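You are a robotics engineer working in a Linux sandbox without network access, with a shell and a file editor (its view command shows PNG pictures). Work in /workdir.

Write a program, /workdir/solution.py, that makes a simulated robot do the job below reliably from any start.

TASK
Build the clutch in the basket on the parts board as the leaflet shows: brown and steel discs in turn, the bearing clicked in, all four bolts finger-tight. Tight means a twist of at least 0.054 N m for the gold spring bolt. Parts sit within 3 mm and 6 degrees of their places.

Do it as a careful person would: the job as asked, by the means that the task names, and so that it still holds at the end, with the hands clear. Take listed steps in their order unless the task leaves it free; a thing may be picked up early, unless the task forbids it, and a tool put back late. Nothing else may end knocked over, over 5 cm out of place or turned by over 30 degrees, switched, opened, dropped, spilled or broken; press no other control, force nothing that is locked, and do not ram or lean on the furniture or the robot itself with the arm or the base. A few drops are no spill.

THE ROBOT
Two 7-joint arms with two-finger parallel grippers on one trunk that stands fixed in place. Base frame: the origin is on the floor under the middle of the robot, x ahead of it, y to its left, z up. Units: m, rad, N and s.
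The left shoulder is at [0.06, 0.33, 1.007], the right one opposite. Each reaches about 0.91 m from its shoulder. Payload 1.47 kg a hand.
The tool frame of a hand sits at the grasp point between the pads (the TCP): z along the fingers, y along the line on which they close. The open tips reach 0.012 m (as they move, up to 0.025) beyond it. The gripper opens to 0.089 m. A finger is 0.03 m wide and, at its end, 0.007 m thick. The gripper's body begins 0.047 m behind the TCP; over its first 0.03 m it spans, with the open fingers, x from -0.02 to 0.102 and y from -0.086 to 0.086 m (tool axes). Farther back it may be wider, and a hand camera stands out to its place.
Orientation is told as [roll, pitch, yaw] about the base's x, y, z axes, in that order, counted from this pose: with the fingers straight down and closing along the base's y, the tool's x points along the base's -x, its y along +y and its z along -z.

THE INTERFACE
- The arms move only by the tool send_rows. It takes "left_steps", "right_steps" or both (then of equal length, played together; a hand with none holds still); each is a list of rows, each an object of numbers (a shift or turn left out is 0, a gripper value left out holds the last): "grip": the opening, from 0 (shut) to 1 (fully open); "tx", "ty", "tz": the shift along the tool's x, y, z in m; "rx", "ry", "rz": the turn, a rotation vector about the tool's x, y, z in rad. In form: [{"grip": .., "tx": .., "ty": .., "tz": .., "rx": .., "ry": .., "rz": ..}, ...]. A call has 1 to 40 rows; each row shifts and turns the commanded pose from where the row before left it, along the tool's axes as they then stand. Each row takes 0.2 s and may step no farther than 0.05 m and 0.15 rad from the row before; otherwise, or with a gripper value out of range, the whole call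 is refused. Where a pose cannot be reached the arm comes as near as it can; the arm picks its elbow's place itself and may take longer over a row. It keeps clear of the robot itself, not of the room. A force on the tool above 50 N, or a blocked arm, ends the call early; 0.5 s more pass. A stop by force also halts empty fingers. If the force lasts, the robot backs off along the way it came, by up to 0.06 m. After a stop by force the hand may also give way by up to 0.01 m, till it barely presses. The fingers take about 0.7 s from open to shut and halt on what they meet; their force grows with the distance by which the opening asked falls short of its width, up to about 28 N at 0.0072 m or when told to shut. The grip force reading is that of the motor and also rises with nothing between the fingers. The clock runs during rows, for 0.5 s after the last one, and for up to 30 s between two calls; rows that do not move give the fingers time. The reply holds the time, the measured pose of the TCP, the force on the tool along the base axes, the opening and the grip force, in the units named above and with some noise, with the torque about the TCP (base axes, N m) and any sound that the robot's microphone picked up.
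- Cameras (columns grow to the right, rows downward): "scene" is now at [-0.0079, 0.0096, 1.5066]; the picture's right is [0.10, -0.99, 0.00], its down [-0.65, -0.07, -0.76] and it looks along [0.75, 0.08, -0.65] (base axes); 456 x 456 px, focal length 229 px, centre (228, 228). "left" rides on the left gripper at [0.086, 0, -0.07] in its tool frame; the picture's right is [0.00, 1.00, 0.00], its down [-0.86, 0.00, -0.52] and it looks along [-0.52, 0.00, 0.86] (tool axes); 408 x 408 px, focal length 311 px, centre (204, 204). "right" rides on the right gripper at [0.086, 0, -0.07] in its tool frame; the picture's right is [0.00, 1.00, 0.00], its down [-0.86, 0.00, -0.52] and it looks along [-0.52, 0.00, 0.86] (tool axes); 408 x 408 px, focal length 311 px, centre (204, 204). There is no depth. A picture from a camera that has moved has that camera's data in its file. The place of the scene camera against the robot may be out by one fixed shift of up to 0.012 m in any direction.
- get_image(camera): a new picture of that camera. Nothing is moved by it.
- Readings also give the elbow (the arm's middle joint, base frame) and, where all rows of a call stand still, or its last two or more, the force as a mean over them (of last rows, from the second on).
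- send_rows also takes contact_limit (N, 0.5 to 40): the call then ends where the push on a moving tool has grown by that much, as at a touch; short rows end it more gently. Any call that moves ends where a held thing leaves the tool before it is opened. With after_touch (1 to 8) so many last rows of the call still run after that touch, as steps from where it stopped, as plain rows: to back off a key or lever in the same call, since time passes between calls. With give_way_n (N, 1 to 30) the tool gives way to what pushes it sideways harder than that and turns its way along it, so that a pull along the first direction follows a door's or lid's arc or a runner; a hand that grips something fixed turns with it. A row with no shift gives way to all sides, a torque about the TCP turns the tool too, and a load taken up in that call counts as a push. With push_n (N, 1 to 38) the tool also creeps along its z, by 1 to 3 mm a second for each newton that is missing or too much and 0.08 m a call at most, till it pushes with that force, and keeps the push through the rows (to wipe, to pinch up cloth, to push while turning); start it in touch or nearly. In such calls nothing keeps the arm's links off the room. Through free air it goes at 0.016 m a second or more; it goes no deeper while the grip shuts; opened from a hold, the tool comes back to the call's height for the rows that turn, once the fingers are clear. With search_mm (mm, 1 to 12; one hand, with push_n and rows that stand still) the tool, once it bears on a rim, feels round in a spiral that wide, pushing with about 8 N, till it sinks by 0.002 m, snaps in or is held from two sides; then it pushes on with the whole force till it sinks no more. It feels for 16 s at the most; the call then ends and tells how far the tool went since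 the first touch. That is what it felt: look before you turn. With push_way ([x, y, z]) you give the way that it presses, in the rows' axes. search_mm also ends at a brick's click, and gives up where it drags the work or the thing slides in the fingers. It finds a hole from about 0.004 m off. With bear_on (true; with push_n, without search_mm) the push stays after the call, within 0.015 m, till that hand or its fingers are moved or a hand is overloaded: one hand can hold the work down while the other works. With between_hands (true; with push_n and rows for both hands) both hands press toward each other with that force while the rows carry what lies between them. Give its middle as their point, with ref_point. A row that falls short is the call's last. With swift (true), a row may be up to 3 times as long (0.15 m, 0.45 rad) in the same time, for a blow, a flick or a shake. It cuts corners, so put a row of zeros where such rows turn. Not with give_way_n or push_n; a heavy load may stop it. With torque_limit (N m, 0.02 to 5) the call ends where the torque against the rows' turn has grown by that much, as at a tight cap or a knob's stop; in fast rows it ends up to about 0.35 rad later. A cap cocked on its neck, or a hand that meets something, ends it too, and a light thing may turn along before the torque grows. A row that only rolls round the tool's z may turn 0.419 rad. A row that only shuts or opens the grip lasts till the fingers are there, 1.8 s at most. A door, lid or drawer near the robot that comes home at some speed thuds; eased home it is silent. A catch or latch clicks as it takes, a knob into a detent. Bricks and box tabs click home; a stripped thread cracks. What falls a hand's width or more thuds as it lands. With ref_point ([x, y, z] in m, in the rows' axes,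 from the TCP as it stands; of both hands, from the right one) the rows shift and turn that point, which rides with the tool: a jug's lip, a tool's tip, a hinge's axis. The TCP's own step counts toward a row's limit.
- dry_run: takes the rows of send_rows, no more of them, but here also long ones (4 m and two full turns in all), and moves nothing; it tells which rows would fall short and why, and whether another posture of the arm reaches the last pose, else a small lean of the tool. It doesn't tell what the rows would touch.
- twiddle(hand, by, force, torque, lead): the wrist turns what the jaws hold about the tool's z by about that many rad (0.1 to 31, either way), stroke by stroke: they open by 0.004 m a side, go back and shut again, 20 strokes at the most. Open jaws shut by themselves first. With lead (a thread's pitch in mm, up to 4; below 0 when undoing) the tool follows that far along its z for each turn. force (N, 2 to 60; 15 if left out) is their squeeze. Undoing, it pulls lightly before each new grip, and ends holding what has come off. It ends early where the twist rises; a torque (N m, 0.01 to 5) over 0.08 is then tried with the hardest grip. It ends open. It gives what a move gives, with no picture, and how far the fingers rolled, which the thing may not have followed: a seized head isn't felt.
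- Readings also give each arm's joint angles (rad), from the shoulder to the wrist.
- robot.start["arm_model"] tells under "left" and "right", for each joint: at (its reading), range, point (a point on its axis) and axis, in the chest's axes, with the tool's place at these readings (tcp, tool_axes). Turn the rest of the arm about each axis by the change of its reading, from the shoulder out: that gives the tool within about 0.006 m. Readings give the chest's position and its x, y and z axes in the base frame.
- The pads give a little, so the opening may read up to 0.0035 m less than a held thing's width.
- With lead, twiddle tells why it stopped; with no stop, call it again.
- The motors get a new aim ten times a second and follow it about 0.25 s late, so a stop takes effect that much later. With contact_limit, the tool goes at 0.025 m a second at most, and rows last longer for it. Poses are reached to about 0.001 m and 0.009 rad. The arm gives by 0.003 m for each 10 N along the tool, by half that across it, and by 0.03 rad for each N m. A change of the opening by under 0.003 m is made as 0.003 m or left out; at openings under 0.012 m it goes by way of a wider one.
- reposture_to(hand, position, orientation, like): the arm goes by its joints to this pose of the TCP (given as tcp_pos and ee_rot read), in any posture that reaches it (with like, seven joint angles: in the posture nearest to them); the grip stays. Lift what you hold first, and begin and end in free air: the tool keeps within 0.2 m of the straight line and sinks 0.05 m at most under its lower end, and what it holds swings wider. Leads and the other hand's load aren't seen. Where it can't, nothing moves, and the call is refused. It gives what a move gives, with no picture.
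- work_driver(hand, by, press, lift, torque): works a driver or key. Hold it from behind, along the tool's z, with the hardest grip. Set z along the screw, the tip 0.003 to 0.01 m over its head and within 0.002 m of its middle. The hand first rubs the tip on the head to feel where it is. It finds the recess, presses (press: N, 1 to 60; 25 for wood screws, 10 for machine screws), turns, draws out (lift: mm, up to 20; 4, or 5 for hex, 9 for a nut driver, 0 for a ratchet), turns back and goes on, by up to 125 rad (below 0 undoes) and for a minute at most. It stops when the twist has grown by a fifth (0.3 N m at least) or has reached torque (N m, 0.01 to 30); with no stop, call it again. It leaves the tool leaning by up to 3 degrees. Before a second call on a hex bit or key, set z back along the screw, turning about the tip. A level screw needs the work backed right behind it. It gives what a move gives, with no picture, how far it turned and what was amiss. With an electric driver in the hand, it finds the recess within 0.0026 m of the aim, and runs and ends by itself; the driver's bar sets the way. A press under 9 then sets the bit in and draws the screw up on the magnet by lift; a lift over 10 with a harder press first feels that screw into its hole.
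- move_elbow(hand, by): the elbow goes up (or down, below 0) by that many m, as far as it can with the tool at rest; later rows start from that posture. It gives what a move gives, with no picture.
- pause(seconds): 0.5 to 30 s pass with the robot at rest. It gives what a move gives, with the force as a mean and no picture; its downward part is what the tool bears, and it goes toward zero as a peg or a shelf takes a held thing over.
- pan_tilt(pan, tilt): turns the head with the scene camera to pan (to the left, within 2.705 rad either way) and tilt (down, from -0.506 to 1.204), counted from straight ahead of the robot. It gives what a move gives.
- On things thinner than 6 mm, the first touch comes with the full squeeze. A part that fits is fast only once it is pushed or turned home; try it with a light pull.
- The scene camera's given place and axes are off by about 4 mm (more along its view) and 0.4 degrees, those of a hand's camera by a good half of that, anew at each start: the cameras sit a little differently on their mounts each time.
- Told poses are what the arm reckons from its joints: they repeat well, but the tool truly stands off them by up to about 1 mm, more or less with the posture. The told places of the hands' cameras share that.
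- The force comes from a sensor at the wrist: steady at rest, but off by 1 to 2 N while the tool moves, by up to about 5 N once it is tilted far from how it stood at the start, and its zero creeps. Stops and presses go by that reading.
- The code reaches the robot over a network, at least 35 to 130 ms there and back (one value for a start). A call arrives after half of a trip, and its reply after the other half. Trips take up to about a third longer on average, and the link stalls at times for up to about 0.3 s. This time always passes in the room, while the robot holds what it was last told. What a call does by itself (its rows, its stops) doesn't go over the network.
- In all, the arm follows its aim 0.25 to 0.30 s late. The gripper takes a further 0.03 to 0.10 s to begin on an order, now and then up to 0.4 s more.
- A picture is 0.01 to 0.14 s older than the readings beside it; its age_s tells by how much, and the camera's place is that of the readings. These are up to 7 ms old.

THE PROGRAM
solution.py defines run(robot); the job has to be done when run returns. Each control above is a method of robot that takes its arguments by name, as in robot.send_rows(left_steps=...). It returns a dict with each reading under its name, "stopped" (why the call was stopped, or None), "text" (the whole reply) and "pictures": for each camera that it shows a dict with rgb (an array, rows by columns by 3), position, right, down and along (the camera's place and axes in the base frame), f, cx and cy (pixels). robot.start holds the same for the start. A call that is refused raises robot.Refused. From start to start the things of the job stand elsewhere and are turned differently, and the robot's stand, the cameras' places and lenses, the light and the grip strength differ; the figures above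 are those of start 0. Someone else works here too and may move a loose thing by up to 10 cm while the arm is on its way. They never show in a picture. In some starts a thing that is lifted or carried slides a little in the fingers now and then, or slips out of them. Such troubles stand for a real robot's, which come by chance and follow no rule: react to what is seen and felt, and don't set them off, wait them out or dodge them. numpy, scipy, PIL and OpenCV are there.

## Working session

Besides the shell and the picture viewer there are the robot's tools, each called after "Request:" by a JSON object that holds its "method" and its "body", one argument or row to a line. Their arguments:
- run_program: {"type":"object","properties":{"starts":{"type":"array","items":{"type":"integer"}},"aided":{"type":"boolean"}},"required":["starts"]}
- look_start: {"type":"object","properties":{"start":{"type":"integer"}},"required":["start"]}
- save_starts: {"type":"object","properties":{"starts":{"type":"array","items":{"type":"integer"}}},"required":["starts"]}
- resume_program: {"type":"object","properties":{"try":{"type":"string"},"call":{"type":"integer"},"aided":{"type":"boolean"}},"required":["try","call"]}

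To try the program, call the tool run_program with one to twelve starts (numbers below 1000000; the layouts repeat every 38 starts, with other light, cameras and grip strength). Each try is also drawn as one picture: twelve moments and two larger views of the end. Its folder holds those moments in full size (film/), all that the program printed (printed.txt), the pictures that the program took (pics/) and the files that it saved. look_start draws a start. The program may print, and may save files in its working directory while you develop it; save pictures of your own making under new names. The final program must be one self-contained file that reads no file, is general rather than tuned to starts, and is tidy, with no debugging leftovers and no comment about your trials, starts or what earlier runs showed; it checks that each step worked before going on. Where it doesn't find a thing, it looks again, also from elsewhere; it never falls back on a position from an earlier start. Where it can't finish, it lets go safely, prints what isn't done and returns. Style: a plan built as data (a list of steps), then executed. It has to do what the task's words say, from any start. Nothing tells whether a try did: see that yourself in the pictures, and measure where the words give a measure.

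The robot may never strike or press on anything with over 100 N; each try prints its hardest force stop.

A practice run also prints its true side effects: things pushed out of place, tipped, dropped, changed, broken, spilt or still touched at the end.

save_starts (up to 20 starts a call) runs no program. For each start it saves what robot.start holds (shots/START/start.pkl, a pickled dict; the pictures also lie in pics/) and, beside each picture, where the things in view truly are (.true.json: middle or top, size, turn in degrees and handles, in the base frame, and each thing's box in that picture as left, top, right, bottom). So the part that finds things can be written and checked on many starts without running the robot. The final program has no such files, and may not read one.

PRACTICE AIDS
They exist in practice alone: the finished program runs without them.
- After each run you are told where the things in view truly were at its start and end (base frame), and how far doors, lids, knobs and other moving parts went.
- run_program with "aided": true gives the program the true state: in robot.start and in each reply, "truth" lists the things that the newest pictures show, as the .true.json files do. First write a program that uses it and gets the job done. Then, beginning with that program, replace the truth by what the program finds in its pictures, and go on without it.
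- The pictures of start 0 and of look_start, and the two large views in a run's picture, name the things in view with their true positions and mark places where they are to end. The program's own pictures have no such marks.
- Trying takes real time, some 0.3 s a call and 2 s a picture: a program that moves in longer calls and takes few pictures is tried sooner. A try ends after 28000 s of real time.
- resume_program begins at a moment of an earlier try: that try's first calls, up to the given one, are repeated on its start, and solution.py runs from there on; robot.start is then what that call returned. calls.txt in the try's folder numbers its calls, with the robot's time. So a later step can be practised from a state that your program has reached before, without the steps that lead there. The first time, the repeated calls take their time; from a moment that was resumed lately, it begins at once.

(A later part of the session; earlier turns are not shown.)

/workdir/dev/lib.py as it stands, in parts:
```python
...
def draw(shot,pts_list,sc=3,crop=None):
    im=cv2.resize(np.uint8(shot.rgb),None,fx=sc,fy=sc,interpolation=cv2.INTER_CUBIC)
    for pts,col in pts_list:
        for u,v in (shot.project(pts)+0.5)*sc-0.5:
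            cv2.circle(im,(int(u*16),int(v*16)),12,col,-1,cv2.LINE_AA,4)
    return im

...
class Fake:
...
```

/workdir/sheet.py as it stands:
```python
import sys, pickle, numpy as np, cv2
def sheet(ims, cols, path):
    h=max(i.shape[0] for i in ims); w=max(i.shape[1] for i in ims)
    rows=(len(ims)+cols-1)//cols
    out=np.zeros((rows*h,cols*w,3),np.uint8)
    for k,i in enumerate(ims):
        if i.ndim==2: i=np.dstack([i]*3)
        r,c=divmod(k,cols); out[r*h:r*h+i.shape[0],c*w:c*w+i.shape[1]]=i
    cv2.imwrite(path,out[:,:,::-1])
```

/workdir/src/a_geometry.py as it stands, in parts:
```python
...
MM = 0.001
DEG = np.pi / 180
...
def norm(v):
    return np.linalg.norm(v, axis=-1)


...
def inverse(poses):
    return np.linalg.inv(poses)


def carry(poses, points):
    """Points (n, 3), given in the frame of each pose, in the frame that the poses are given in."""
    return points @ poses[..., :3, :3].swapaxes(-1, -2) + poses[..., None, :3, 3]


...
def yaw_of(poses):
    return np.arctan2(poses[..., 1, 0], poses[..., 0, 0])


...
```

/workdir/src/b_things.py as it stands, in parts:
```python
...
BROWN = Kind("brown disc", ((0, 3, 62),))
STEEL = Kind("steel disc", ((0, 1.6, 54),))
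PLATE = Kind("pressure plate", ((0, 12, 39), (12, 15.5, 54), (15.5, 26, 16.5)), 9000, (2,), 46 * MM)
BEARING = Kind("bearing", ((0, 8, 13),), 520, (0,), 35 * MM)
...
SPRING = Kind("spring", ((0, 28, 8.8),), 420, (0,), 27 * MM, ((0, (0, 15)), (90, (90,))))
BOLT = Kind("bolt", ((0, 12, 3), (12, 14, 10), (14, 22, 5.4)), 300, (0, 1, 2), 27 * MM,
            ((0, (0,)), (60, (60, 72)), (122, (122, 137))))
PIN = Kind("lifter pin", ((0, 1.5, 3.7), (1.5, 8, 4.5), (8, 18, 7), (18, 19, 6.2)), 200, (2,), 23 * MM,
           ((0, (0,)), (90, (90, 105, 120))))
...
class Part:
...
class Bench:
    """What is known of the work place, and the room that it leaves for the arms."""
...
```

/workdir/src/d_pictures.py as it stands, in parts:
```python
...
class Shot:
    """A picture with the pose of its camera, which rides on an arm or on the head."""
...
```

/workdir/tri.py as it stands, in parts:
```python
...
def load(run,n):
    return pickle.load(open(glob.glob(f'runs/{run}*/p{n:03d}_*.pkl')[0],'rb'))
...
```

```bash
cd /workdir && cat src/i_work.py src/j_plan.py dev/h.py
```

```text
# --------------------------------------------------------------------------- fitting the parts

@dataclass(frozen=True)
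class Socket:
    """Levels in the basket, for the lower end of a part on its way in."""
    rim: float  # the highest thing that it can catch on
    inside: float  # below this it is in
    slack: float  # it may be let go so far above its seat


SOCKETS = {PLATE: Socket(POST_TOP, 46 * MM, 18 * MM), BEARING: Socket(50.3 * MM, 48.3 * MM, 2.5 * MM),
           SPRING: Socket(POST_TOP, 36 * MM, 7 * MM), BOLT: Socket(POST_TOP, 53.8 * MM, 2 * MM),
           PIN: Socket(52 * MM, 48 * MM, 2.5 * MM)}
PROBES = np.vstack([np.zeros(3), circle(1.1 * MM, count=6), carry(spin(Z, 30 * DEG), circle(2.1 * MM, count=6))])
DISC_BITE, DISC_PITCH = 6.5 * MM, 22 * DEG
TIGHT_TORQUE, TIGHT_BOLT = 0.10, 43 * MM


class Fitter(Worker):
    """The skills that put the clutch together."""

    def level_of(self, where):
        return where[2, 3] - self.bench.basket[2, 3]

    def overhead(self, point, tips, width, yaws, arms=None):
        """The easiest arm and pose, fingers straight down, with the tips at a level over a point of the basket."""
        tools = [self.bench.basket @ level(*point[:2], tips + tip_reach(width), yaw) @ pose(axes=HAND_DOWN) for yaw in yaws]
        return self.easiest(lambda arm: arm.best_of(np.array(tools), 0, checked=False), arms)

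    def hover_over(self, arm, tool, angles, width):
        """Looks at the basket from over a tool pose in it; gives that pose anew, and the picture."""
        local = inverse(self.bench.basket) @ tool
        arm.travel(tool @ HOVER, angles, width)
        shot = arm.shoot()
        self.measure_basket(shot)
        return self.bench.basket @ local, shot

    # ----- small parts

    def grasp(self, arm, part, where, tool, width):
        """Comes down on a part, whose pose is where, shuts the fingers on it and lifts it."""
        arm.move(moved(tool, 30 * MM * Z), moved(tool, 9 * MM * Z), step=0.02)
        if arm.feel(tool, 4):
            arm.rise(0.5 * MM)
            if (arm.tool - tool)[2, 3] > 2.5 * MM:
                raise Setback(f"the fingers met something on their way to the {part.kind.name}")
        if abs(arm.grip(0) - width + 0.5 * MM) > min(2.5 * MM, 0.5 * width):
            arm.grip(part.kind.opening)
            raise Setback(f"the fingers missed the {part.kind.name}")
        self.bench.loose.remove(part)
        arm.load = Part(part.kind, inverse(arm.aim) @ where)

    def take(self, part, move):
        arm = self.use(move.arm)
        arm.travel(move.start @ move.grip.tool @ HOVER, width=part.kind.opening)
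        shot = arm.shoot()
        if part.shots[0].arm is not arm:
            part.shots = [self.look(part.middle, 0.17, 50, [shot], [arm])]
            return self.take(part, move)
        where = nearest_alike(self.confirm(part, shot), move.start, part.kind)
        self.grasp(arm, part, where, where @ move.grip.tool, move.grip.width)
        arm.rise(30 * MM, 0.01)

    def put_down(self, arm, where):
        """Sets the held part down on the board."""
        tool, kind = where @ inverse(arm.load.pose), arm.load.kind
        arm.travel(moved(tool, 30 * MM * Z))
        arm.move(moved(tool, 6 * MM * Z), step=0.015)
        arm.feel(moved(tool, -4 * MM * Z))
        arm.let_go(kind.opening)
        arm.rise(35 * MM, 0.01)

    def insert(self, move, seat):
        """Lowers the held part into its place, feeling round for the way in, and lets it go."""
        arm, bench = move.arm, self.bench
        kind, socket = arm.load.kind, SOCKETS[arm.load.kind]
        end = inverse(bench.basket) @ move.end
        above = moved(end, (socket.rim + 3 * MM - end[2, 3]) * Z)
        hover = bench.basket @ above @ inverse(arm.load.pose) @ shift(z=-30 * MM)
        arm.travel(hover)
        shot = arm.shoot()
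        self.measure_basket(shot.without(Part(kind, arm.tool @ arm.load.pose)))
        for probe in PROBES:
            start, goal = (bench.basket @ moved(where, probe) @ inverse(arm.load.pose) for where in (above, end))
            arm.move(start, step=0.015)
            arm.feel(moved(goal, -2 * MM * Z))
            if self.level_of(arm.tool @ arm.load.pose) < socket.inside:
                break
            arm.move(start)
        else:
            raise Setback(f"the {kind.name} doesn't go in")
        arm.let_go(move.grip.width + LET_GO)
        arm.rise(20 * MM, 0.01)
        bench.fitted.append(Part(kind, pose(seat)))
        arm.travel(arm.aim @ shift(z=-35 * MM))
        arm.grip(FULL_OPENING)
        arm.shoot()

    def fit_part(self, step):
        """Brings a small part or the plate to its seat, by way of the board if it has to be turned."""
        part = self.find(step.kind)
        planner = Planner(self.arms, self.bench, part)
        for _ in range(6):
            move = planner.next_move(self.bench.basket @ pose(step.seat), SOCKETS[step.kind].slack)
            self.take(part, move)
            if move.settled is None:
                return self.insert(move, step.seat)
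            self.put_down(move.arm, move.end)
            part.pose = move.settled
            self.bench.loose.insert(0, part)
            if not self.inspect(part):
                raise Setback(f"the {step.kind.name} didn't stay where it was put down")
        raise Setback(f"the {step.kind.name} can't be turned the right way up")

    def click_bearing(self, step):
        """Presses the bearing home with the shut finger tips."""
        arm, tool, angles = self.overhead(step.seat, step.seat[2] + BEARING.length, 0, np.arange(4) * 90 * DEG)
        tool, _ = self.hover_over(arm, tool, angles, FULL_OPENING)
        arm.grip(0)
        arm.move(moved(tool, 6 * MM * Z), step=0.02)
        touched = arm.feel(moved(tool, -3 * MM * Z))
        for force in (30, 37) if touched else ():
            if not self.clicked():
                arm.send([{}] * 15, push_n=force)
        arm.send([{"tz": -0.01}] * 5)
        arm.aim = arm.tool
        if not self.clicked():
            raise Setback("the bearing didn't click")
        self.bench.fitted[-1].pose = pose(step.seat)

    def clicked(self):
        return any("snap" in sound or "click" in sound for arm in self.both for sound in arm.heard)

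    def tighten_bolt(self, step):
        """Turns a bolt in by its head until it is finger-tight, and feels that it is down."""
        flange, width = BOLT.body[1, 1], 16 * MM
        arm, tool, angles = self.overhead(step.seat, step.seat[2] + flange, width, np.arange(12) * 30 * DEG)
        tool, _ = self.hover_over(arm, tool, angles, width)

        def bolt_level():
            arm.feel(moved(arm.aim, (tool[2, 3] - 3 * MM - arm.aim[2, 3]) * Z))
            found = self.level_of(arm.tool) - tip_reach(width) - flange
            arm.rise(1.5 * MM)
            return found

        arm.move(moved(tool, 20 * MM * Z), step=0.02)
        if bolt_level() > SOCKETS[BOLT].inside:
            raise Setback("the bolt isn't in its hole")
        for _ in range(6):
            stopped = arm.call("twiddle", hand=arm.side, by=15, lead=1.0, torque=TIGHT_TORQUE)["stopped"]
            if stopped:
                break
        arm.aim = arm.tool
        arm.grip(width)
        arm.rise(2 * MM)
        down = bolt_level() < step.seat[2] + 1.8 * MM
        arm.rise(40 * MM)
        if not (stopped and "twist" in stopped and down):
            raise Setback("the bolt isn't tight")
        self.bench.fitted[-1].pose = pose(step.seat)

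    # ----- discs

    def take_disc(self, kind):
        """Draws a disc out of the rack by the top of its rim."""
        bench = self.bench
        disc = next(part for part in bench.loose if part.kind is kind)
        rim = shift(0, 0, DISC_OUTSIDE - DISC_BITE)
        leans = np.repeat(np.arange(0, 18, 2.5), 2) * DEG
        grips = np.array([rim @ spin(Y, -lean) @ aligned(tip_reach(kind.length) * Z, -Z, side * X)
                          for lean, side in zip(leans, itertools.cycle((-1, 1)))])
        centre = level(*disc.middle, yaw_of(bench.board))
        arm, tool, angles = self.easiest(lambda arm: arm.best_of(centre @ grips @ shift(z=-40 * MM), 40 * leans, checked=False))
        grip = inverse(disc.pose) @ tool @ shift(z=40 * MM)
        arm.travel(tool @ spin(Z, -np.sign(angles[6]) * 55 * DEG), width=kind.opening)
        shot = arm.shoot()
        face = kind.length * (disc.pose[:3, 2] @ (shot.eye - disc.middle) > 0)
        where, share, _ = fit_edges(sightings_of([shot], disc_outline(kind, face), disc.pose, None), disc.pose, (2, 2, 2, 1, 1, 1), (4, 3, 2, 1.5))
        tool = moved(disc.pose @ grip, Part(kind, where).middle - disc.middle)
        arm.move(tool @ shift(z=-40 * MM))
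        held = moved(tool @ aligned((0, 0, tip_reach(kind.length) + DISC_OUTSIDE - DISC_BITE), Y, Z) @ shift(z=-kind.length / 2), 0)
        self.grasp(arm, disc, held, tool, kind.length)
        arm.move(arm.aim @ shift(z=-35 * MM), step=0.01)
        return arm

    def lay_disc(self, arm, offset, far_edge):
        """Slants the held disc over the basket, sets its far edge down and lets it drop."""
        bench, kind = self.bench, arm.load.kind
        middle = arm.load.middle
        tools = np.array([bench.basket @ spin(Z, azimuth) @ shift(*far_edge) @ spin(Y, DISC_PITCH) @ shift(-DISC_OUTSIDE)
                          @ aligned((0, 0, 0), X, side * Z) @ pose(-middle)
                          for azimuth in offset + np.arange(8) * 45 * DEG for side in (-1, 1)])
        blocked = bench.heights().gap(carry(tools, body_points(0.01)), 6).min(1) < 5 * MM
        _, hover, angles = self.easiest(lambda arm: arm.best_of(moved(tools, 35 * MM * Z), np.where(blocked, np.inf, 0), checked=False), [arm])
        local = inverse(bench.basket) @ moved(hover, -35 * MM * Z)
        arm.travel(hover, angles)
        self.measure_basket(arm.shoot().without(Part(kind, arm.tool @ arm.load.pose)))
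        tool = bench.basket @ local
        arm.move(moved(tool, 30 * MM * Z))
        if arm.feel(tool, 4) and (arm.tool - tool)[2, 3] > 4 * MM:
            raise Setback(f"the {kind.name} catches on the basket")
        arm.let_go(9 * MM)
        arm.move(arm.aim @ shift(z=-20 * MM), step=3 * MM)

    def look_into_basket(self, yaws=np.arange(8) * 45 * DEG):
        arm, tool, angles = self.overhead((0, 0), 40 * MM, FULL_OPENING, yaws)
        return self.hover_over(arm, tool, angles, FULL_OPENING)[1]

    def fit_steel(self, step):
        arm = self.take_disc(STEEL)
        self.lay_disc(arm, 22.5 * DEG, (DISC_OUTSIDE - 1.4 * MM, 0, step.seat[2] + 2.5 * MM))
        self.look_into_basket()
        self.bench.fitted.append(Part(STEEL, pose(step.seat)))

    def fit_brown(self, step):
        bench = self.bench
        arm = self.take_disc(BROWN)
        self.lay_disc(arm, 0.0, (DISC_OUTSIDE - 0.5 * MM, 0, WALL_TOP - 0.7 * MM))
        disc = Part(BROWN, bench.basket @ level(0, 0, WALL_TOP, 22.5 * DEG))
        bench.loose.insert(0, disc)
        shot = self.look_into_basket(np.arange(4) * 90 * DEG + 22.5 * DEG)
        where = bench.basket @ level(0, 0, WALL_TOP, 22.5 * DEG)
        sightings = sightings_of([shot], disc_outline(BROWN, BROWN.length), where, None)
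        where = scan(sightings, where, 10 * MM, 6 * DEG)
        disc.pose, share, _ = fit_edges(sightings, where, (2, 2, 0.5, 0, 0, 3))
        arm = shot.arm
        square = wrapped(yaw_of(arm.aim) - yaw_of(bench.basket), 90 * DEG)
        turn = wrapped(yaw_of(bench.basket) - yaw_of(disc.pose) + square, 45 * DEG) - square
        end = aligned(bench.basket[:3, 3], -Z, spin(Z, -square)[:3, :3] @ arm.aim[:3, 1])
        start = pose((*disc.middle[:2], end[2, 3]), (spin(Z, -turn) @ end)[:3, :3])
        arm.grip(63 * MM)
        arm.move(moved(start, 90 * MM * Z), moved(start, 72 * MM * Z))
        arm.feel(moved(start, 59.2 * MM * Z), 4)
        arm.grip(80 * MM)
        arm.move(moved(start, 62.7 * MM * Z))
        arm.move(*between(arm.aim, moved(end, 62.7 * MM * Z), turn=0.06))
        arm.feel(moved(end, 54.2 * MM * Z))
        arm.grip(56 * MM)
        bench.loose.remove(disc)
        arm.rise(55 * MM)
        arm.grip(FULL_OPENING)
        arm.shoot()
        bench.fitted.append(Part(BROWN, pose(step.seat)))

    # ----- when something goes wrong

    def make_safe(self):
        """Puts down what is held and lifts the hands."""
        for arm in self.both:
            arm.aim = arm.tool
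            if arm is self.active:
                arm.rise(30 * MM, 0.01)


# --------------------------------------------------------------------------- the plan

@dataclass(frozen=True)
class Step:
    name: str
    skill: object  # a method of Fitter
    kind: Kind = None
    seat: tuple = (0, 0, 0)  # of the part's lower end, in the basket's frame


def disc_step(layer):
    seat = 0, 0, STACK_FLOOR + layer // 2 * (BROWN.length + STEEL.length) + layer % 2 * BROWN.length
    kind, skill = (STEEL, Fitter.fit_steel) if layer % 2 else (BROWN, Fitter.fit_brown)
    return Step(f"{kind.name} {layer // 2 + 1}", skill, kind, seat)


PLAN = [
    Step("finding the parts", Fitter.get_bearings),
    *[disc_step(layer) for layer in range(7)],
    Step("pressure plate", Fitter.fit_part, PLATE, (0, 0, 24.3 * MM)),
    Step("bearing", Fitter.fit_part, BEARING, (0, 0, 45 * MM)),
    Step("clicking the bearing in", Fitter.click_bearing, BEARING, (0, 0, 43.8 * MM)),
    *[Step(f"spring {n}", Fitter.fit_part, SPRING, (x, y, 26 * MM)) for n, (x, y, _) in enumerate(POSTS, 1)],
    *[step for n, (x, y, _) in enumerate(POSTS, 1)
      for step in (Step(f"bolt {n}", Fitter.fit_part, BOLT, (x, y, 49 * MM)),
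                   Step(f"tightening bolt {n}", Fitter.tighten_bolt, BOLT, (x, y, 43 * MM)))],
    Step("lifter pin", Fitter.fit_part, PIN, (0, 0, 44 * MM)),
]
TRIES = 3


def attempt(fitter, step):
    """Tries a step until it has worked; False if it won't."""
    for _ in range(TRIES):
        try:
            step.skill(fitter, step)
            return True
        except Setback as setback:
            print(f"{step.name}: {setback}")
            fitter.make_safe()
    return False


def run(robot):
    fitter = Fitter(robot)
    for number, step in enumerate(PLAN):
        if not attempt(fitter, step):
            print("Not done:", ", ".join(step.name for step in PLAN[number:]))
            break
    for arm in fitter.both:
        arm.park()


# ---- development harness
import pickle, time, traceback, base64, inspect as _inspect
LOG = []; STATE = dict(step="", calls=0); TRUTH = {}
np.set_printoptions(precision=2, suppress=True, linewidth=200)
def _note(reply):
    tr = reply.get("truth") if hasattr(reply, "get") else None
    if tr is not None:
        TRUTH["now"] = tr["things"] if isinstance(tr, dict) else tr
class Counted:
    def __init__(self, robot): self._r = robot; self.start = robot.start; self.Refused = robot.Refused
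    def __getattr__(self, name):
        def f(**kw):
            STATE["calls"] += 1
            r = getattr(self._r, name)(**kw); _note(r)
            if "heard" in r.get("text", "") or (r.get("stopped") and "as much as was asked" not in r["stopped"]):
                t = r["text"]; print("   !", STATE["calls"], name, (r.get("stopped") or "")[:60], t[t.find("heard"):][:50].replace("\n", " ") if "heard" in t else "")
            return r
        return f
_shoot = Arm.shoot
def shoot(self):
    self.call("pause", seconds=0.5)
    pic = self.robot.get_image(camera=self.side)["pictures"][self.side]
    if "truth" in self.robot.start or TRUTH: self.call("pause", seconds=0.5)
    meta = {k: v for k, v in pic.items() if k != "rgb"}
    b = self.bench
    LOG.append(dict(tag=_inspect.stack()[1].function + "<" + _inspect.stack()[2].function, step=STATE["step"], side=self.side, meta=meta, call=STATE["calls"],
                    png=cv2.imencode(".png", np.uint8(pic["rgb"]))[1], width=self.width, tool=self.tool, mount=self.mount, wood=self.wood,
                    truth=TRUTH.get("now"), board=b.board, basket=b.basket, leaflet=b.leaflet,
                    loose=[(p.kind.name, p.pose) for p in b.loose], fitted=[(p.kind.name, p.pose) for p in b.fitted],
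                    load=self.load and (self.load.kind.name, self.load.pose)))
    return Shot(pic, self)
Arm.shoot = shoot
_next = Planner.next_move
def next_move(self, goal, slack):
    m = _next(self, goal, slack)
    t = lambda w: 180.4 - tilt_of(w @ m.grip.tool) / DEG
    if m.settled is not None or abs(m.grip.lean) > 0.01 or tilt_of(self.part.pose) > 0.1:
        print("   move %s tilt %d: %s lean %d w%d tools %d/%d -> %s c%.1f" % (self.kind.name, tilt_of(self.part.pose) / DEG + .5, m.arm.side, round(m.grip.lean / DEG), m.grip.width / MM, t(m.start), t(m.end),
          "seat" if m.settled is None else round(tilt_of(m.end) / DEG), m.cost))
    return m
Planner.next_move = next_move
_feel = Arm.feel
def feel(self, goal, force=3.0):
    r = _feel(self, goal, force)
    lvl = lambda w: (w[2, 3] - self.bench.basket[2, 3]) / MM
    STATE["feel"] = STATE.get("feel", "") + (" %s%.1f" % ("T" if r else "-", lvl(self.tool @ self.load.pose) if self.load else lvl(self.tool) - tip_reach(self.width) / MM))
    return r
Arm.feel = feel
def summary(f, step):
    out = []
    for t in TRUTH.get("now") or []:
        c = carry(inverse(f.bench.basket), np.array([t["centre"]]))[0]
        if step.kind and step.kind.name.split()[0][:5] in t["name"] and norm(c[:2] - step.seat[:2]) < 0.015:
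            out.append((c[2], "%s t%d y%d" % (np.round((c - step.seat) / MM - step.kind.length / 2 / MM * Z, 1), t["tilt"], t["yaw"])))
    return max(out)[1] if out else ""
def snapshot(f):
    b = f.bench
    return pickle.dumps(dict(calls=STATE["calls"], board=b.board, basket=b.basket, leaflet=b.leaflet, loose=[(p.kind.name, p.pose) for p in b.loose], fitted=[(p.kind.name, p.pose) for p in b.fitted],
        arms=[(a.mount, a.wood, a.heard, a in f.arms, a is f.active) for a in f.both], readings={k: f.readings[k] for k in ("arm_model", "chest position", "chest axes")}))
def restore(robot, blob):
    s = pickle.loads(base64.b64decode(blob)); K = {k.name: k for k in (BROWN, STEEL, PLATE, BEARING, SPRING, BOLT, PIN)}
    robot.start = {**s["readings"], **robot.start}; STATE["calls"] = s["calls"]
    f = Fitter(robot); b = f.bench
    b.board, b.basket, b.leaflet = s["board"], s["basket"], s["leaflet"]
    b.loose = [Part(K[n], p) for n, p in s["loose"]]; b.fitted = [Part(K[n], p) for n, p in s["fitted"]]
    for a, (a.mount, a.wood, a.heard, ok, act) in zip(f.both, s["arms"]):
        if ok: f.arms.append(a)
        if act: f.active = a
    return f
RESUME = None; FIRST = 0; LAST = 99; SKIP = ()
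def run(robot):
    robot = Counted(robot); states = {}
    f = restore(robot, RESUME) if RESUME else Fitter(robot)
    try:
        for n, step in list(enumerate(PLAN))[FIRST:LAST + 1]:
            if any(s in step.name for s in SKIP): continue
            STATE["step"] = step.name; STATE["feel"] = ""; states[n] = snapshot(f)
            ok = attempt(f, step)
            print(n, step.name, "" if ok else "FAILED", "c%d t%d" % (STATE["calls"], f.readings["clock"]), STATE["feel"][:90], "|", summary(f, step))
            if not ok: break
        else:
            states[n + 1] = snapshot(f)
            for arm in f.both: arm.park()
    except Exception:
        print(traceback.format_exc()[-900:])
    finally:
        pickle.dump(dict(log=LOG, states=states), open("data.pkl", "wb"))
```

Request:
{"method": "run_program", "body": {
  "starts": [2,10],
  "aided": true
}}

```text
start 2: the program ran to its end; ended at 344 s after 210 calls; force stops 0; side effects: none; picture: runs/026_start2/film.png
truly, at the start (base frame, m): brown friction disc middle [0.407, 0.248, 0.81], turned -90.0 degrees; steel clutch disc middle [0.551, 0.248, 0.805], turned -90.0 degrees; brown friction disc middle [0.443, 0.248, 0.81], turned -90.0 degrees; steel clutch disc middle [0.587, 0.248, 0.805], turned -90.0 degrees; brown friction disc middle [0.479, 0.248, 0.81], turned -90.0 degrees; steel clutch disc middle [0.623, 0.248, 0.805], turned -90.0 degrees; brown friction disc middle [0.515, 0.248, 0.81], turned -90.0 degrees; four-cup pressure plate middle [0.585, -0.14, 0.765], turned -90.0 degrees; red clutch spring middle [0.385, -0.159, 0.766], turned -63.0 degrees; red clutch spring middle [0.67, -0.098, 0.754], turned -12.0 degrees; red clutch spring middle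 [0.464, -0.182, 0.766], turned -179.0 degrees; red clutch spring middle [0.564, -0.33, 0.754], turned 23.0 degrees; black lifter pin middle [0.481, -0.309, 0.761], turned 10.0 degrees; gold spring bolt middle [0.395, 0.034, 0.763], turned 127.0 degrees; gold spring bolt middle [0.72, -0.24, 0.751], turned 67.0 degrees; gold spring bolt middle [0.517, -0.061, 0.763], turned -166.0 degrees
truly, at the end (base frame, m): brown friction disc middle [0.407, 0.248, 0.81], turned -90.0 degrees; steel clutch disc middle [0.526, 0.044, 0.802], turned 166.0 degrees; brown friction disc middle [0.443, 0.248, 0.81], turned -90.0 degrees; steel clutch disc middle [0.587, 0.248, 0.805], turned -90.0 degrees; brown friction disc middle [0.523, 0.034, 0.804], turned 159.0 degrees; steel clutch disc middle [0.623, 0.248, 0.805], turned -90.0 degrees; brown friction disc middle [0.526, 0.026, 0.8], turned 147.0 degrees; four-cup pressure plate middle [0.585, -0.14, 0.765], turned -90.0 degrees; red clutch spring middle [0.385, -0.159, 0.766], turned -63.0 degrees; red clutch spring middle [0.67, -0.098, 0.754], turned -12.0 degrees; red clutch spring middle [0.464, -0.182, 0.766], turned -179.0 degrees; gold spring bolt middle [0.517, -0.061, 0.763], turned -166.0 degrees; blue release bearing middle [0.391, -0.315, 0.752], turned 69.0 degrees; clutch basket with hub middle [0.526, 0.04, 0.782], turned -90.0 degrees; clutch parts board middle [0.515, 0.01, 0.758], turned -90.0 degrees; clutch leaflet middle [0.832, 0.045, 0.873], turned -98.0 degrees
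0 finding the parts  c74 t118  | 
1 brown disc 1  c120 t198  -101.5 -67.6 T55.1 T40.7 | [  1.8 -13.   25.2] t9 y147
2 steel disc 1  c146 t244  -97.1 -47.3 | [ 1.2  1.1 22.9] t9 y167
   ! 183 send_rows stopped in row 1 (left hand): the held thing left the tool;  
brown disc 2: the left arm was stopped: the held thing left the tool
brown disc 2: the fingers missed the brown disc
brown disc 2: the fingers missed the brown disc
3 brown disc 2 FAILED c210 t344  -102.7 -67.7 T55.4 -95.9 -95.6 | [-1.5 -5.1 24.6] t2 y159

start 10: the program ran to its end; ended at 227 s after 145 calls; force stops 0; side effects: none; picture: runs/026_start10/film.png
truly, at the start (base frame, m): brown friction disc middle [0.254, 0.534, 0.81], turned -45.0 degrees; steel clutch disc middle [0.356, 0.636, 0.805], turned -45.0 degrees; brown friction disc middle [0.279, 0.559, 0.81], turned -45.0 degrees; steel clutch disc middle [0.381, 0.661, 0.805], turned -45.0 degrees; brown friction disc middle [0.305, 0.585, 0.81], turned -45.0 degrees; steel clutch disc middle [0.407, 0.687, 0.805], turned -45.0 degrees; brown friction disc middle [0.33, 0.61, 0.81], turned -45.0 degrees; four-cup pressure plate middle [0.654, 0.385, 0.765], turned -45.0 degrees; red clutch spring middle [0.56, 0.607, 0.749], turned -41.0 degrees; red clutch spring middle [0.701, 0.311, 0.766], turned 9.0 degrees; red clutch spring middle [0.408, 0.306, 0.754], turned 86.0 degrees; red clutch spring middle [0.712, 0.227, 0.766], turned 45.0 degrees; black lifter pin middle [0.804, 0.32, 0.761], turned 72.0 degrees; gold spring bolt middle [0.681, 0.473, 0.751], turned -163.0 degrees; gold spring bolt middle [0.631, 0.244, 0.763], turned 140.0 degrees; gold spring bolt middle [0.465, 0.253, 0.751], turned 162.0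 degrees
truly, at the end (base frame, m): brown friction disc middle [0.254, 0.534, 0.81], turned -45.0 degrees; steel clutch disc middle [0.356, 0.636, 0.805], turned -45.0 degrees; brown friction disc middle [0.279, 0.559, 0.81], turned -45.0 degrees; steel clutch disc middle [0.381, 0.661, 0.805], turned -45.0 degrees; brown friction disc middle [0.305, 0.585, 0.81], turned -45.0 degrees; steel clutch disc middle [0.407, 0.687, 0.805], turned -45.0 degrees; brown friction disc middle [0.487, 0.464, 0.8], turned -160.0 degrees; four-cup pressure plate middle [0.654, 0.385, 0.765], turned -45.0 degrees; clutch basket with hub middle [0.485, 0.47, 0.782], turned -45.0 degrees; clutch parts board middle [0.499, 0.442, 0.758], turned -45.0 degrees; clutch leaflet middle [0.68, 0.723, 0.873], turned -59.0 degrees
0 finding the parts  c78 t129  | 
   ! 119 send_rows stopped in row 4 (left hand): the held thing left the tool;  
brown disc 1: the left arm was stopped: the held thing left the tool
brown disc 1: the fingers missed the brown disc
brown disc 1: the fingers missed the brown disc
1 brown disc 1 FAILED c145 t226  -102.9 -65.7 T55.2 -93.4 -93.9 | [-2.  -4.4 25.1] t0 y-160
```

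```bash
cd /workdir && cat dev/lib.py && ls runs/026_start2 runs/026_start2/pics | head -40 && sed -n 100,125p runs/026_start2/calls.txt | cut -c1-220
```

```text
import glob, pickle, json, time, sys, os
sys.path.insert(0,'/workdir')
for _f in sorted(glob.glob('/workdir/src/[a-z]_*.py')):
    exec(compile(open(_f).read(), _f, 'exec'))
np.set_printoptions(precision=4, suppress=True, linewidth=200)
from sheet import sheet
Bs=pickle.load(open('/workdir/dev/Bs.pkl','rb'))
def load_start(n): return pickle.load(open(f'/workdir/shots/{n}/start.pkl','rb'))
def datasets(pat='runs/02[234]_start*/data.pkl'):
    for f in sorted(glob.glob('/workdir/'+pat)):
        n=int(f.split('start')[1].split('/')[0]); d=pickle.load(open(f,'rb')); B=Bs[n%38]
        d['true']=level(B[0],B[1],MAT_HEIGHT,B[2]); d['n']=n
        if d['log']: yield d
def draw(shot,pts_list,sc=3,crop=None):
    im=cv2.resize(np.uint8(shot.rgb),None,fx=sc,fy=sc,interpolation=cv2.INTER_CUBIC)
    for pts,col in pts_list:
        for u,v in (shot.project(pts)+0.5)*sc-0.5:
            cv2.circle(im,(int(u*16),int(v*16)),12,col,-1,cv2.LINE_AA,4)
    return im

KINDS={'red clutch spring':SPRING,'gold spring bolt':BOLT,'black lifter pin':PIN,'blue release bearing':BEARING,'four-cup pressure plate':PLATE}
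class Fake:
    def __init__(s,mount,width,wood=WOOD,side='left'): s.mount,s.width,s.wood,s.side=mount,width,wood,side
def cal_shots(d,tags):
    cal=pickle.load(open('/workdir/dev/cal.pkl','rb'))
    for e in d['log']:
        if e['tag'] in tags and (d['n'],e['side']) in cal:
            b,m=cal[d['n'],e['side']]; s=Shot(e['pic'],Fake(m,e['width'])); s.e=e; s.board=level(*b[:3,3],yaw_of(d['true'])); s.off=b[:3,3]-d['true'][:3,3]
            yield s
def wood_of(shots):
    ring=circle(0.115,-0.002,100); ring=ring[ring[:,1]<0.1]
    w=[]
    for s in shots:
        px=s.project(carry(s.board,ring)); w.append(s.sample(cv2.GaussianBlur(s.rgb,None,0.7),px)[s.shows(px)])
    w=np.vstack(w)+4
    return np.median(np.log(w[:,::2]/w[:,1:2]),0)
def all_shots(d,tags):
    woods={side:wood_of([s for s in cal_shots(d,('calib',)) if s.e['side']==side]) for side in ('left','right')}
    out=list(cal_shots(d,tags))
    for s in out: s.arm.wood=woods[s.e['side']]
    return out
runs/026_start2:
calls.txt
data.pkl
film
film.png
pics
printed.txt
solution.py

runs/026_start2/pics:
000_left.json
000_left.png
000_right.json
000_right.png
000_scene.json
000_scene.png
001_scene.json
001_scene.png
006_left.json
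006_left.png
011_left.json
011_left.png
016_left.json
016_left.png
021_left.json
021_left.png
026_left.json
026_left.png
034_right.json
034_right.png
040_right.json
040_right.png
045_right.json
045_right.png
050_right.json
050_right.png
055_right.json
055_right.png
060_right.json
060_right.png
100 174.1 s pause
101 175.8 s send_rows
102 177.0 s send_rows
103 178.1 s pause
104 179.0 s send_rows
105 180.2 s pause
106 181.1 s send_rows
107 182.3 s pause
108 183.5 s send_rows
109 184.6 s send_rows
110 185.5 s send_rows
111 188.2 s send_rows
112 189.3 s pause
113 190.2 s send_rows
114 192.1 s send_rows
115 193.2 s send_rows
116 194.4 s send_rows
117 195.7 s send_rows
118 196.8 s pause
119 197.0 s get_image
120 198.2 s pause
121 204.2 s send_rows
122 205.9 s send_rows
123 207.1 s pause
124 207.3 s get_image
125 208.5 s pause
```

```bash
cd /workdir && ls dev && cat dev/e8.py 2>/dev/null | head -120
```

```text
Bs.pkl
allp.pkl
base.py
c1.py
cal.pkl
colours.pkl
e1.py
e10.py
e11.py
e12.py
e13.py
e14.py
e2.py
e3.py
e4.py
e5.py
e6.py
e7.py
e8.py
e9.py
h.py
kin.py
lib.py
plan.py
def top(d,B):
    d.up(d.r.pause(seconds=.5))
    return sorted([t for t in d.truth('disc') if abs(t[1][1]-B[1])<0.1],key=lambda t:t[1][2])[-1]
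def disc(d,B,slot,tl=22,az=-22.5,shift=0.0005):
    brown=slot<4
    C=B+[-0.118+0.036*slot,0.208,0.810 if brown else 0.805]
    zt=np.array([0,0,-1.])
    over=0.0065
    off=0.054-over+tip(0.003)
    pg=C-zt*off
    if brown: az=0
    u=hdir(az); zp,n=pitch_down(u,np.radians(tl))
    far=B+(u*0.0565+[0,0,0.8005-0.002] if brown else u*0.054+[0,0,0.779+0.0046*(slot-4)])
    Cp=far-zp*(0.0565 if brown else 0.054)-u*(shift if brown else 0.001)
    pp=Cp-zp*off
    up=pg+[0,0,0.135]
    sg=-1
    Rg=tool(zt,[sg,0,0]); Rp=tool(zp,sg*n)
    seq=[(pg+[0,0,0.05],Rg),(pg,Rg),(up,Rg),(pp+[0,0,0.12],Rp),(pp,Rp)]
    d.grip('left',0.016)
    d.ready('left',seq)
    d.go('left',pg,Rg,step=0.01,quiet=1); d.grip('left',0)
    d.go('left',up,Rg,step=0.03,quiet=1); d.go('left',pp+[0,0,0.12],Rp,quiet=1)
    d.go('left',pp+[0,0,0.015],Rp,step=0.03,quiet=1)
    d.go('left',pp,Rp,step=0.003,quiet=1)
    d.grip('left',0.009)
    rep=d.go('left',d.pose('left')[0]-zp*0.02,Rp,step=0.003,quiet=1); d.pic('right','d')
    T=top(d,B); print('RES',slot,T)
    d.go('left',d.pose('left')[0]+[0,0,0.12],Rp,quiet=1)
    if not brown: return abs(T[3])>=179
    d.grip('left',0.063)
    y0=np.pi+np.radians((T[2]+22.5)%45-22.5 if 0 else 0); turn=np.radians(-(T[2]%45) if T[2]%45<22.5 else 45-T[2]%45)
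    Ra=ori(yaw=y0-turn); Rb=ori(yaw=y0)
    c=np.array(T[1])*[1,1,0]
    at=lambda c,z:c+[0,0,z+tip(0.056)]
    d.ready('left',[(at(c,0.92),Ra),(at(c,0.8),Ra),(at(c,0.8),Rb)])
    d.go('left',at(c,0.83),Ra,quiet=1)
    d.go('left',at(c,0.7915),Ra,step=0.01,quiet=1)
    d.grip('left',0.080)
    d.go('left',at(c,0.795),Ra,step=0.003); d.go('left',at(B,0.795),Rb,turn=0.06)
    d.pic('left','in'); print('HELD',top(d,B))
    d.go('left',at(B,0.7865),Rb,step=0.003,contact_limit=3)
    d.grip('left',0.056)
    d.go('left',at(B,0.92),Rb,quiet=1); d.pic('right','d')
    T=top(d,B); print('RES2',slot,T)
    return abs(T[3])>=179 and T[1][2]<0.795
def run(robot):
    d=Dev2(robot)
    B=np.array([0.525,0.04,0])
    d.view('right',B+[0,0,0.80],0.26,110,30,'b')
    for slot in [0,4,1,5,2,6,3]:
        if not disc(d,B,slot): break
```

```bash
cd /workdir && cat >> dev/lib.py <<'EOF'

KN={k.name:k for k in (BROWN,STEEL,PLATE,BEARING,SPRING,BOLT,PIN)}
def logged(folder):
    d=pickle.load(open(f'/workdir/runs/{folder}/data.pkl','rb')); out=[]
    for e in d['log']:
        s=Shot(dict(e['meta'],rgb=cv2.imdecode(e['png'],1)),Fake(e['mount'],e['width'],e['wood'],e['side'])); s.e=e
        b=Bench(e['board'],e['leaflet']); b.basket=e['basket']
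        b.loose=[Part(KN[n],p) for n,p in e['loose']]; b.fitted=[Part(KN[n],p) for n,p in e['fitted']]
        s.bench=b; s.load=e['load'] and Part(KN[e['load'][0]],e['tool']@e['load'][1]); out.append(s)
    return out
def near_truth(s,word,frame=None,r=0.03):
    frame=s.bench.basket if frame is None else frame
    out=[]
    for t in s.e['truth'] or []:
        c=carry(inverse(frame),np.array([t['centre']]))[0]
        if word in t['name'] and norm(c[:2])<r: out.append((t['name'].split()[0],np.round(c/MM,1).tolist(),t['tilt'],round(t['yaw']-yaw_of(frame)/DEG,1)))
    return out
def mosaic(ims,path,cols=4,size=None):
    from PIL import Image
    if size: ims=[cv2.resize(i,(size,size),interpolation=cv2.INTER_AREA) for i in ims]
    h,w=max(i.shape[0] for i in ims),max(i.shape[1] for i in ims); rows=-(-len(ims)//cols)
    o=np.zeros((rows*h,min(cols,len(ims))*w,3),np.uint8)
    for k,i in enumerate(ims): o[k//cols*h:k//cols*h+i.shape[0],k%cols*w:k%cols*w+i.shape[1]]=i
    Image.fromarray(o).save(path)
def label(im,text):
    im=im.copy(); cv2.putText(im,text,(4,14),0,0.5,(0,0,0),3); cv2.putText(im,text,(4,14),0,0.5,(255,255,0),1); return im
EOF
cat > dev/v.py <<'EOF'
# v.py folder [indices...] : lists the logged shots, draws the chosen ones
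exec(open('/workdir/dev/lib.py').read())
S=logged(sys.argv[1])
idx=[int(a) for a in sys.argv[2:]]
if not idx:
    for i,s in enumerate(S): print(i,s.e['call'],s.e['step'][:14],s.e['tag'],s.e['side'][0],near_truth(s,'disc')[-3:] if 'disc' in s.e['step'] else '')
else:
    mosaic([label(draw(S[i],[],1 if len(idx)>4 else 2),f"{i} {S[i].e['tag']}") for i in idx],'/tmp/v.png',3 if len(idx)>4 else 2)
EOF
python3 dev/v.py 026_start2; python3 dev/v.py 026_start10 | tail -6; python3 - <<'EOF'
import pickle
d=pickle.load(open('/workdir/runs/026_start2/data.pkl','rb'))
print(d['log'][18]['truth'][0])
EOF
```

```text
0 6 finding the pa calibrate<get_bearings l 
1 10 finding the pa calibrate<get_bearings l 
2 14 finding the pa calibrate<get_bearings l 
3 18 finding the pa calibrate<get_bearings l 
4 22 finding the pa calibrate<get_bearings l 
5 28 finding the pa calibrate<get_bearings r 
6 33 finding the pa calibrate<get_bearings r 
7 37 finding the pa calibrate<get_bearings r 
8 41 finding the pa calibrate<get_bearings r 
9 45 finding the pa calibrate<get_bearings r 
10 49 finding the pa look<survey r 
11 57 finding the pa look<survey r 
12 61 finding the pa look<survey r 
13 65 finding the pa look<survey r 
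14 70 finding the pa look<survey r 
15 74 finding the pa look<survey r 
16 82 brown disc 1 take_disc<fit_brown l []
17 91 brown disc 1 lay_disc<fit_brown l [('brown', [2.3, -0.6, 101.0], 22, np.float64(156.0))]
18 100 brown disc 1 hover_over<look_into_basket l [('brown', [1.0, -5.4, 46.8], 0, np.float64(159.2))]
19 120 brown disc 1 fit_brown<attempt l [('brown', [1.8, -13.0, 46.2], 9, np.float64(147.2))]
20 125 steel disc 1 take_disc<fit_steel l [('brown', [1.8, -13.0, 46.2], 9, np.float64(147.2))]
21 136 steel disc 1 lay_disc<fit_steel l [('steel', [0.7, 1.0, 81.2], 23, np.float64(165.2)), ('brown', [1.8, -13.0, 46.2], 9, np.float64(147.2))]
22 146 steel disc 1 hover_over<look_into_basket l [('steel', [1.1, 2.4, 46.6], 9, np.float64(167.3)), ('brown', [1.2, -10.6, 46.6], 9, np.float64(147.3))]
23 151 brown disc 2 take_disc<fit_brown l [('steel', [1.2, 1.1, 46.2], 9, np.float64(167.2)), ('brown', [1.2, -11.9, 46.2], 9, np.float64(147.2))]
24 162 brown disc 2 lay_disc<fit_brown l [('steel', [1.2, 1.1, 46.2], 9, np.float64(167.2)), ('brown', [3.2, 0.1, 101.2], 22, np.float64(155.2)), ('brown', [1.2, -11.9, 46.2], 9, np.float64(147.2))]
25 171 brown disc 2 hover_over<look_into_basket l [('steel', [1.7, 2.0, 46.8], 9, np.float64(167.4)), ('brown', [-1.3, -6.0, 50.8], 9, np.float64(159.4)), ('brown', [1.8, -11.0, 46.8], 9, np.float64(147.4))]
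26 193 brown disc 2 take_disc<fit_brown l [('steel', [1.5, 4.9, 48.2], 2, np.float64(166.2)), ('brown', [-1.5, -5.1, 50.2], 2, np.float64(159.2)), ('brown', [1.6, -13.1, 46.2], 3, np.float64(147.2))]
27 203 brown disc 2 take_disc<fit_brown l [('steel', [1.5, 4.9, 48.2], 2, np.float64(166.2)), ('brown', [-1.5, -5.1, 50.2], 2, np.float64(159.2)), ('brown', [1.6, -13.1, 46.2], 3, np.float64(147.2))]
15 78 finding the pa look<survey l 
16 83 brown disc 1 take_disc<fit_brown l []
17 92 brown disc 1 lay_disc<fit_brown l [('brown', [1.7, 3.1, 100.9], 22, np.float64(-204.0))]
18 103 brown disc 1 hover_over<look_into_basket l [('brown', [-4.1, -2.2, 46.3], 0, np.float64(-201.9))]
19 129 brown disc 1 take_disc<fit_brown l [('brown', [-2.0, -4.4, 46.1], 0, np.float64(-204.7))]
20 139 brown disc 1 take_disc<fit_brown l [('brown', [-2.0, -4.4, 46.1], 0, np.float64(-204.7))]
{'name': 'brown friction disc', 'centre': [0.407, 0.248, 0.81], 'size': [0.121, 0.121, 0.003], 'yaw': -90.0, 'tilt': 90, 'foot_top_z': [0.731, 0.889]}
```

```bash
cd /workdir && python3 dev/v.py 026_start2 16 17 18 19
```

```text
(no output)
```

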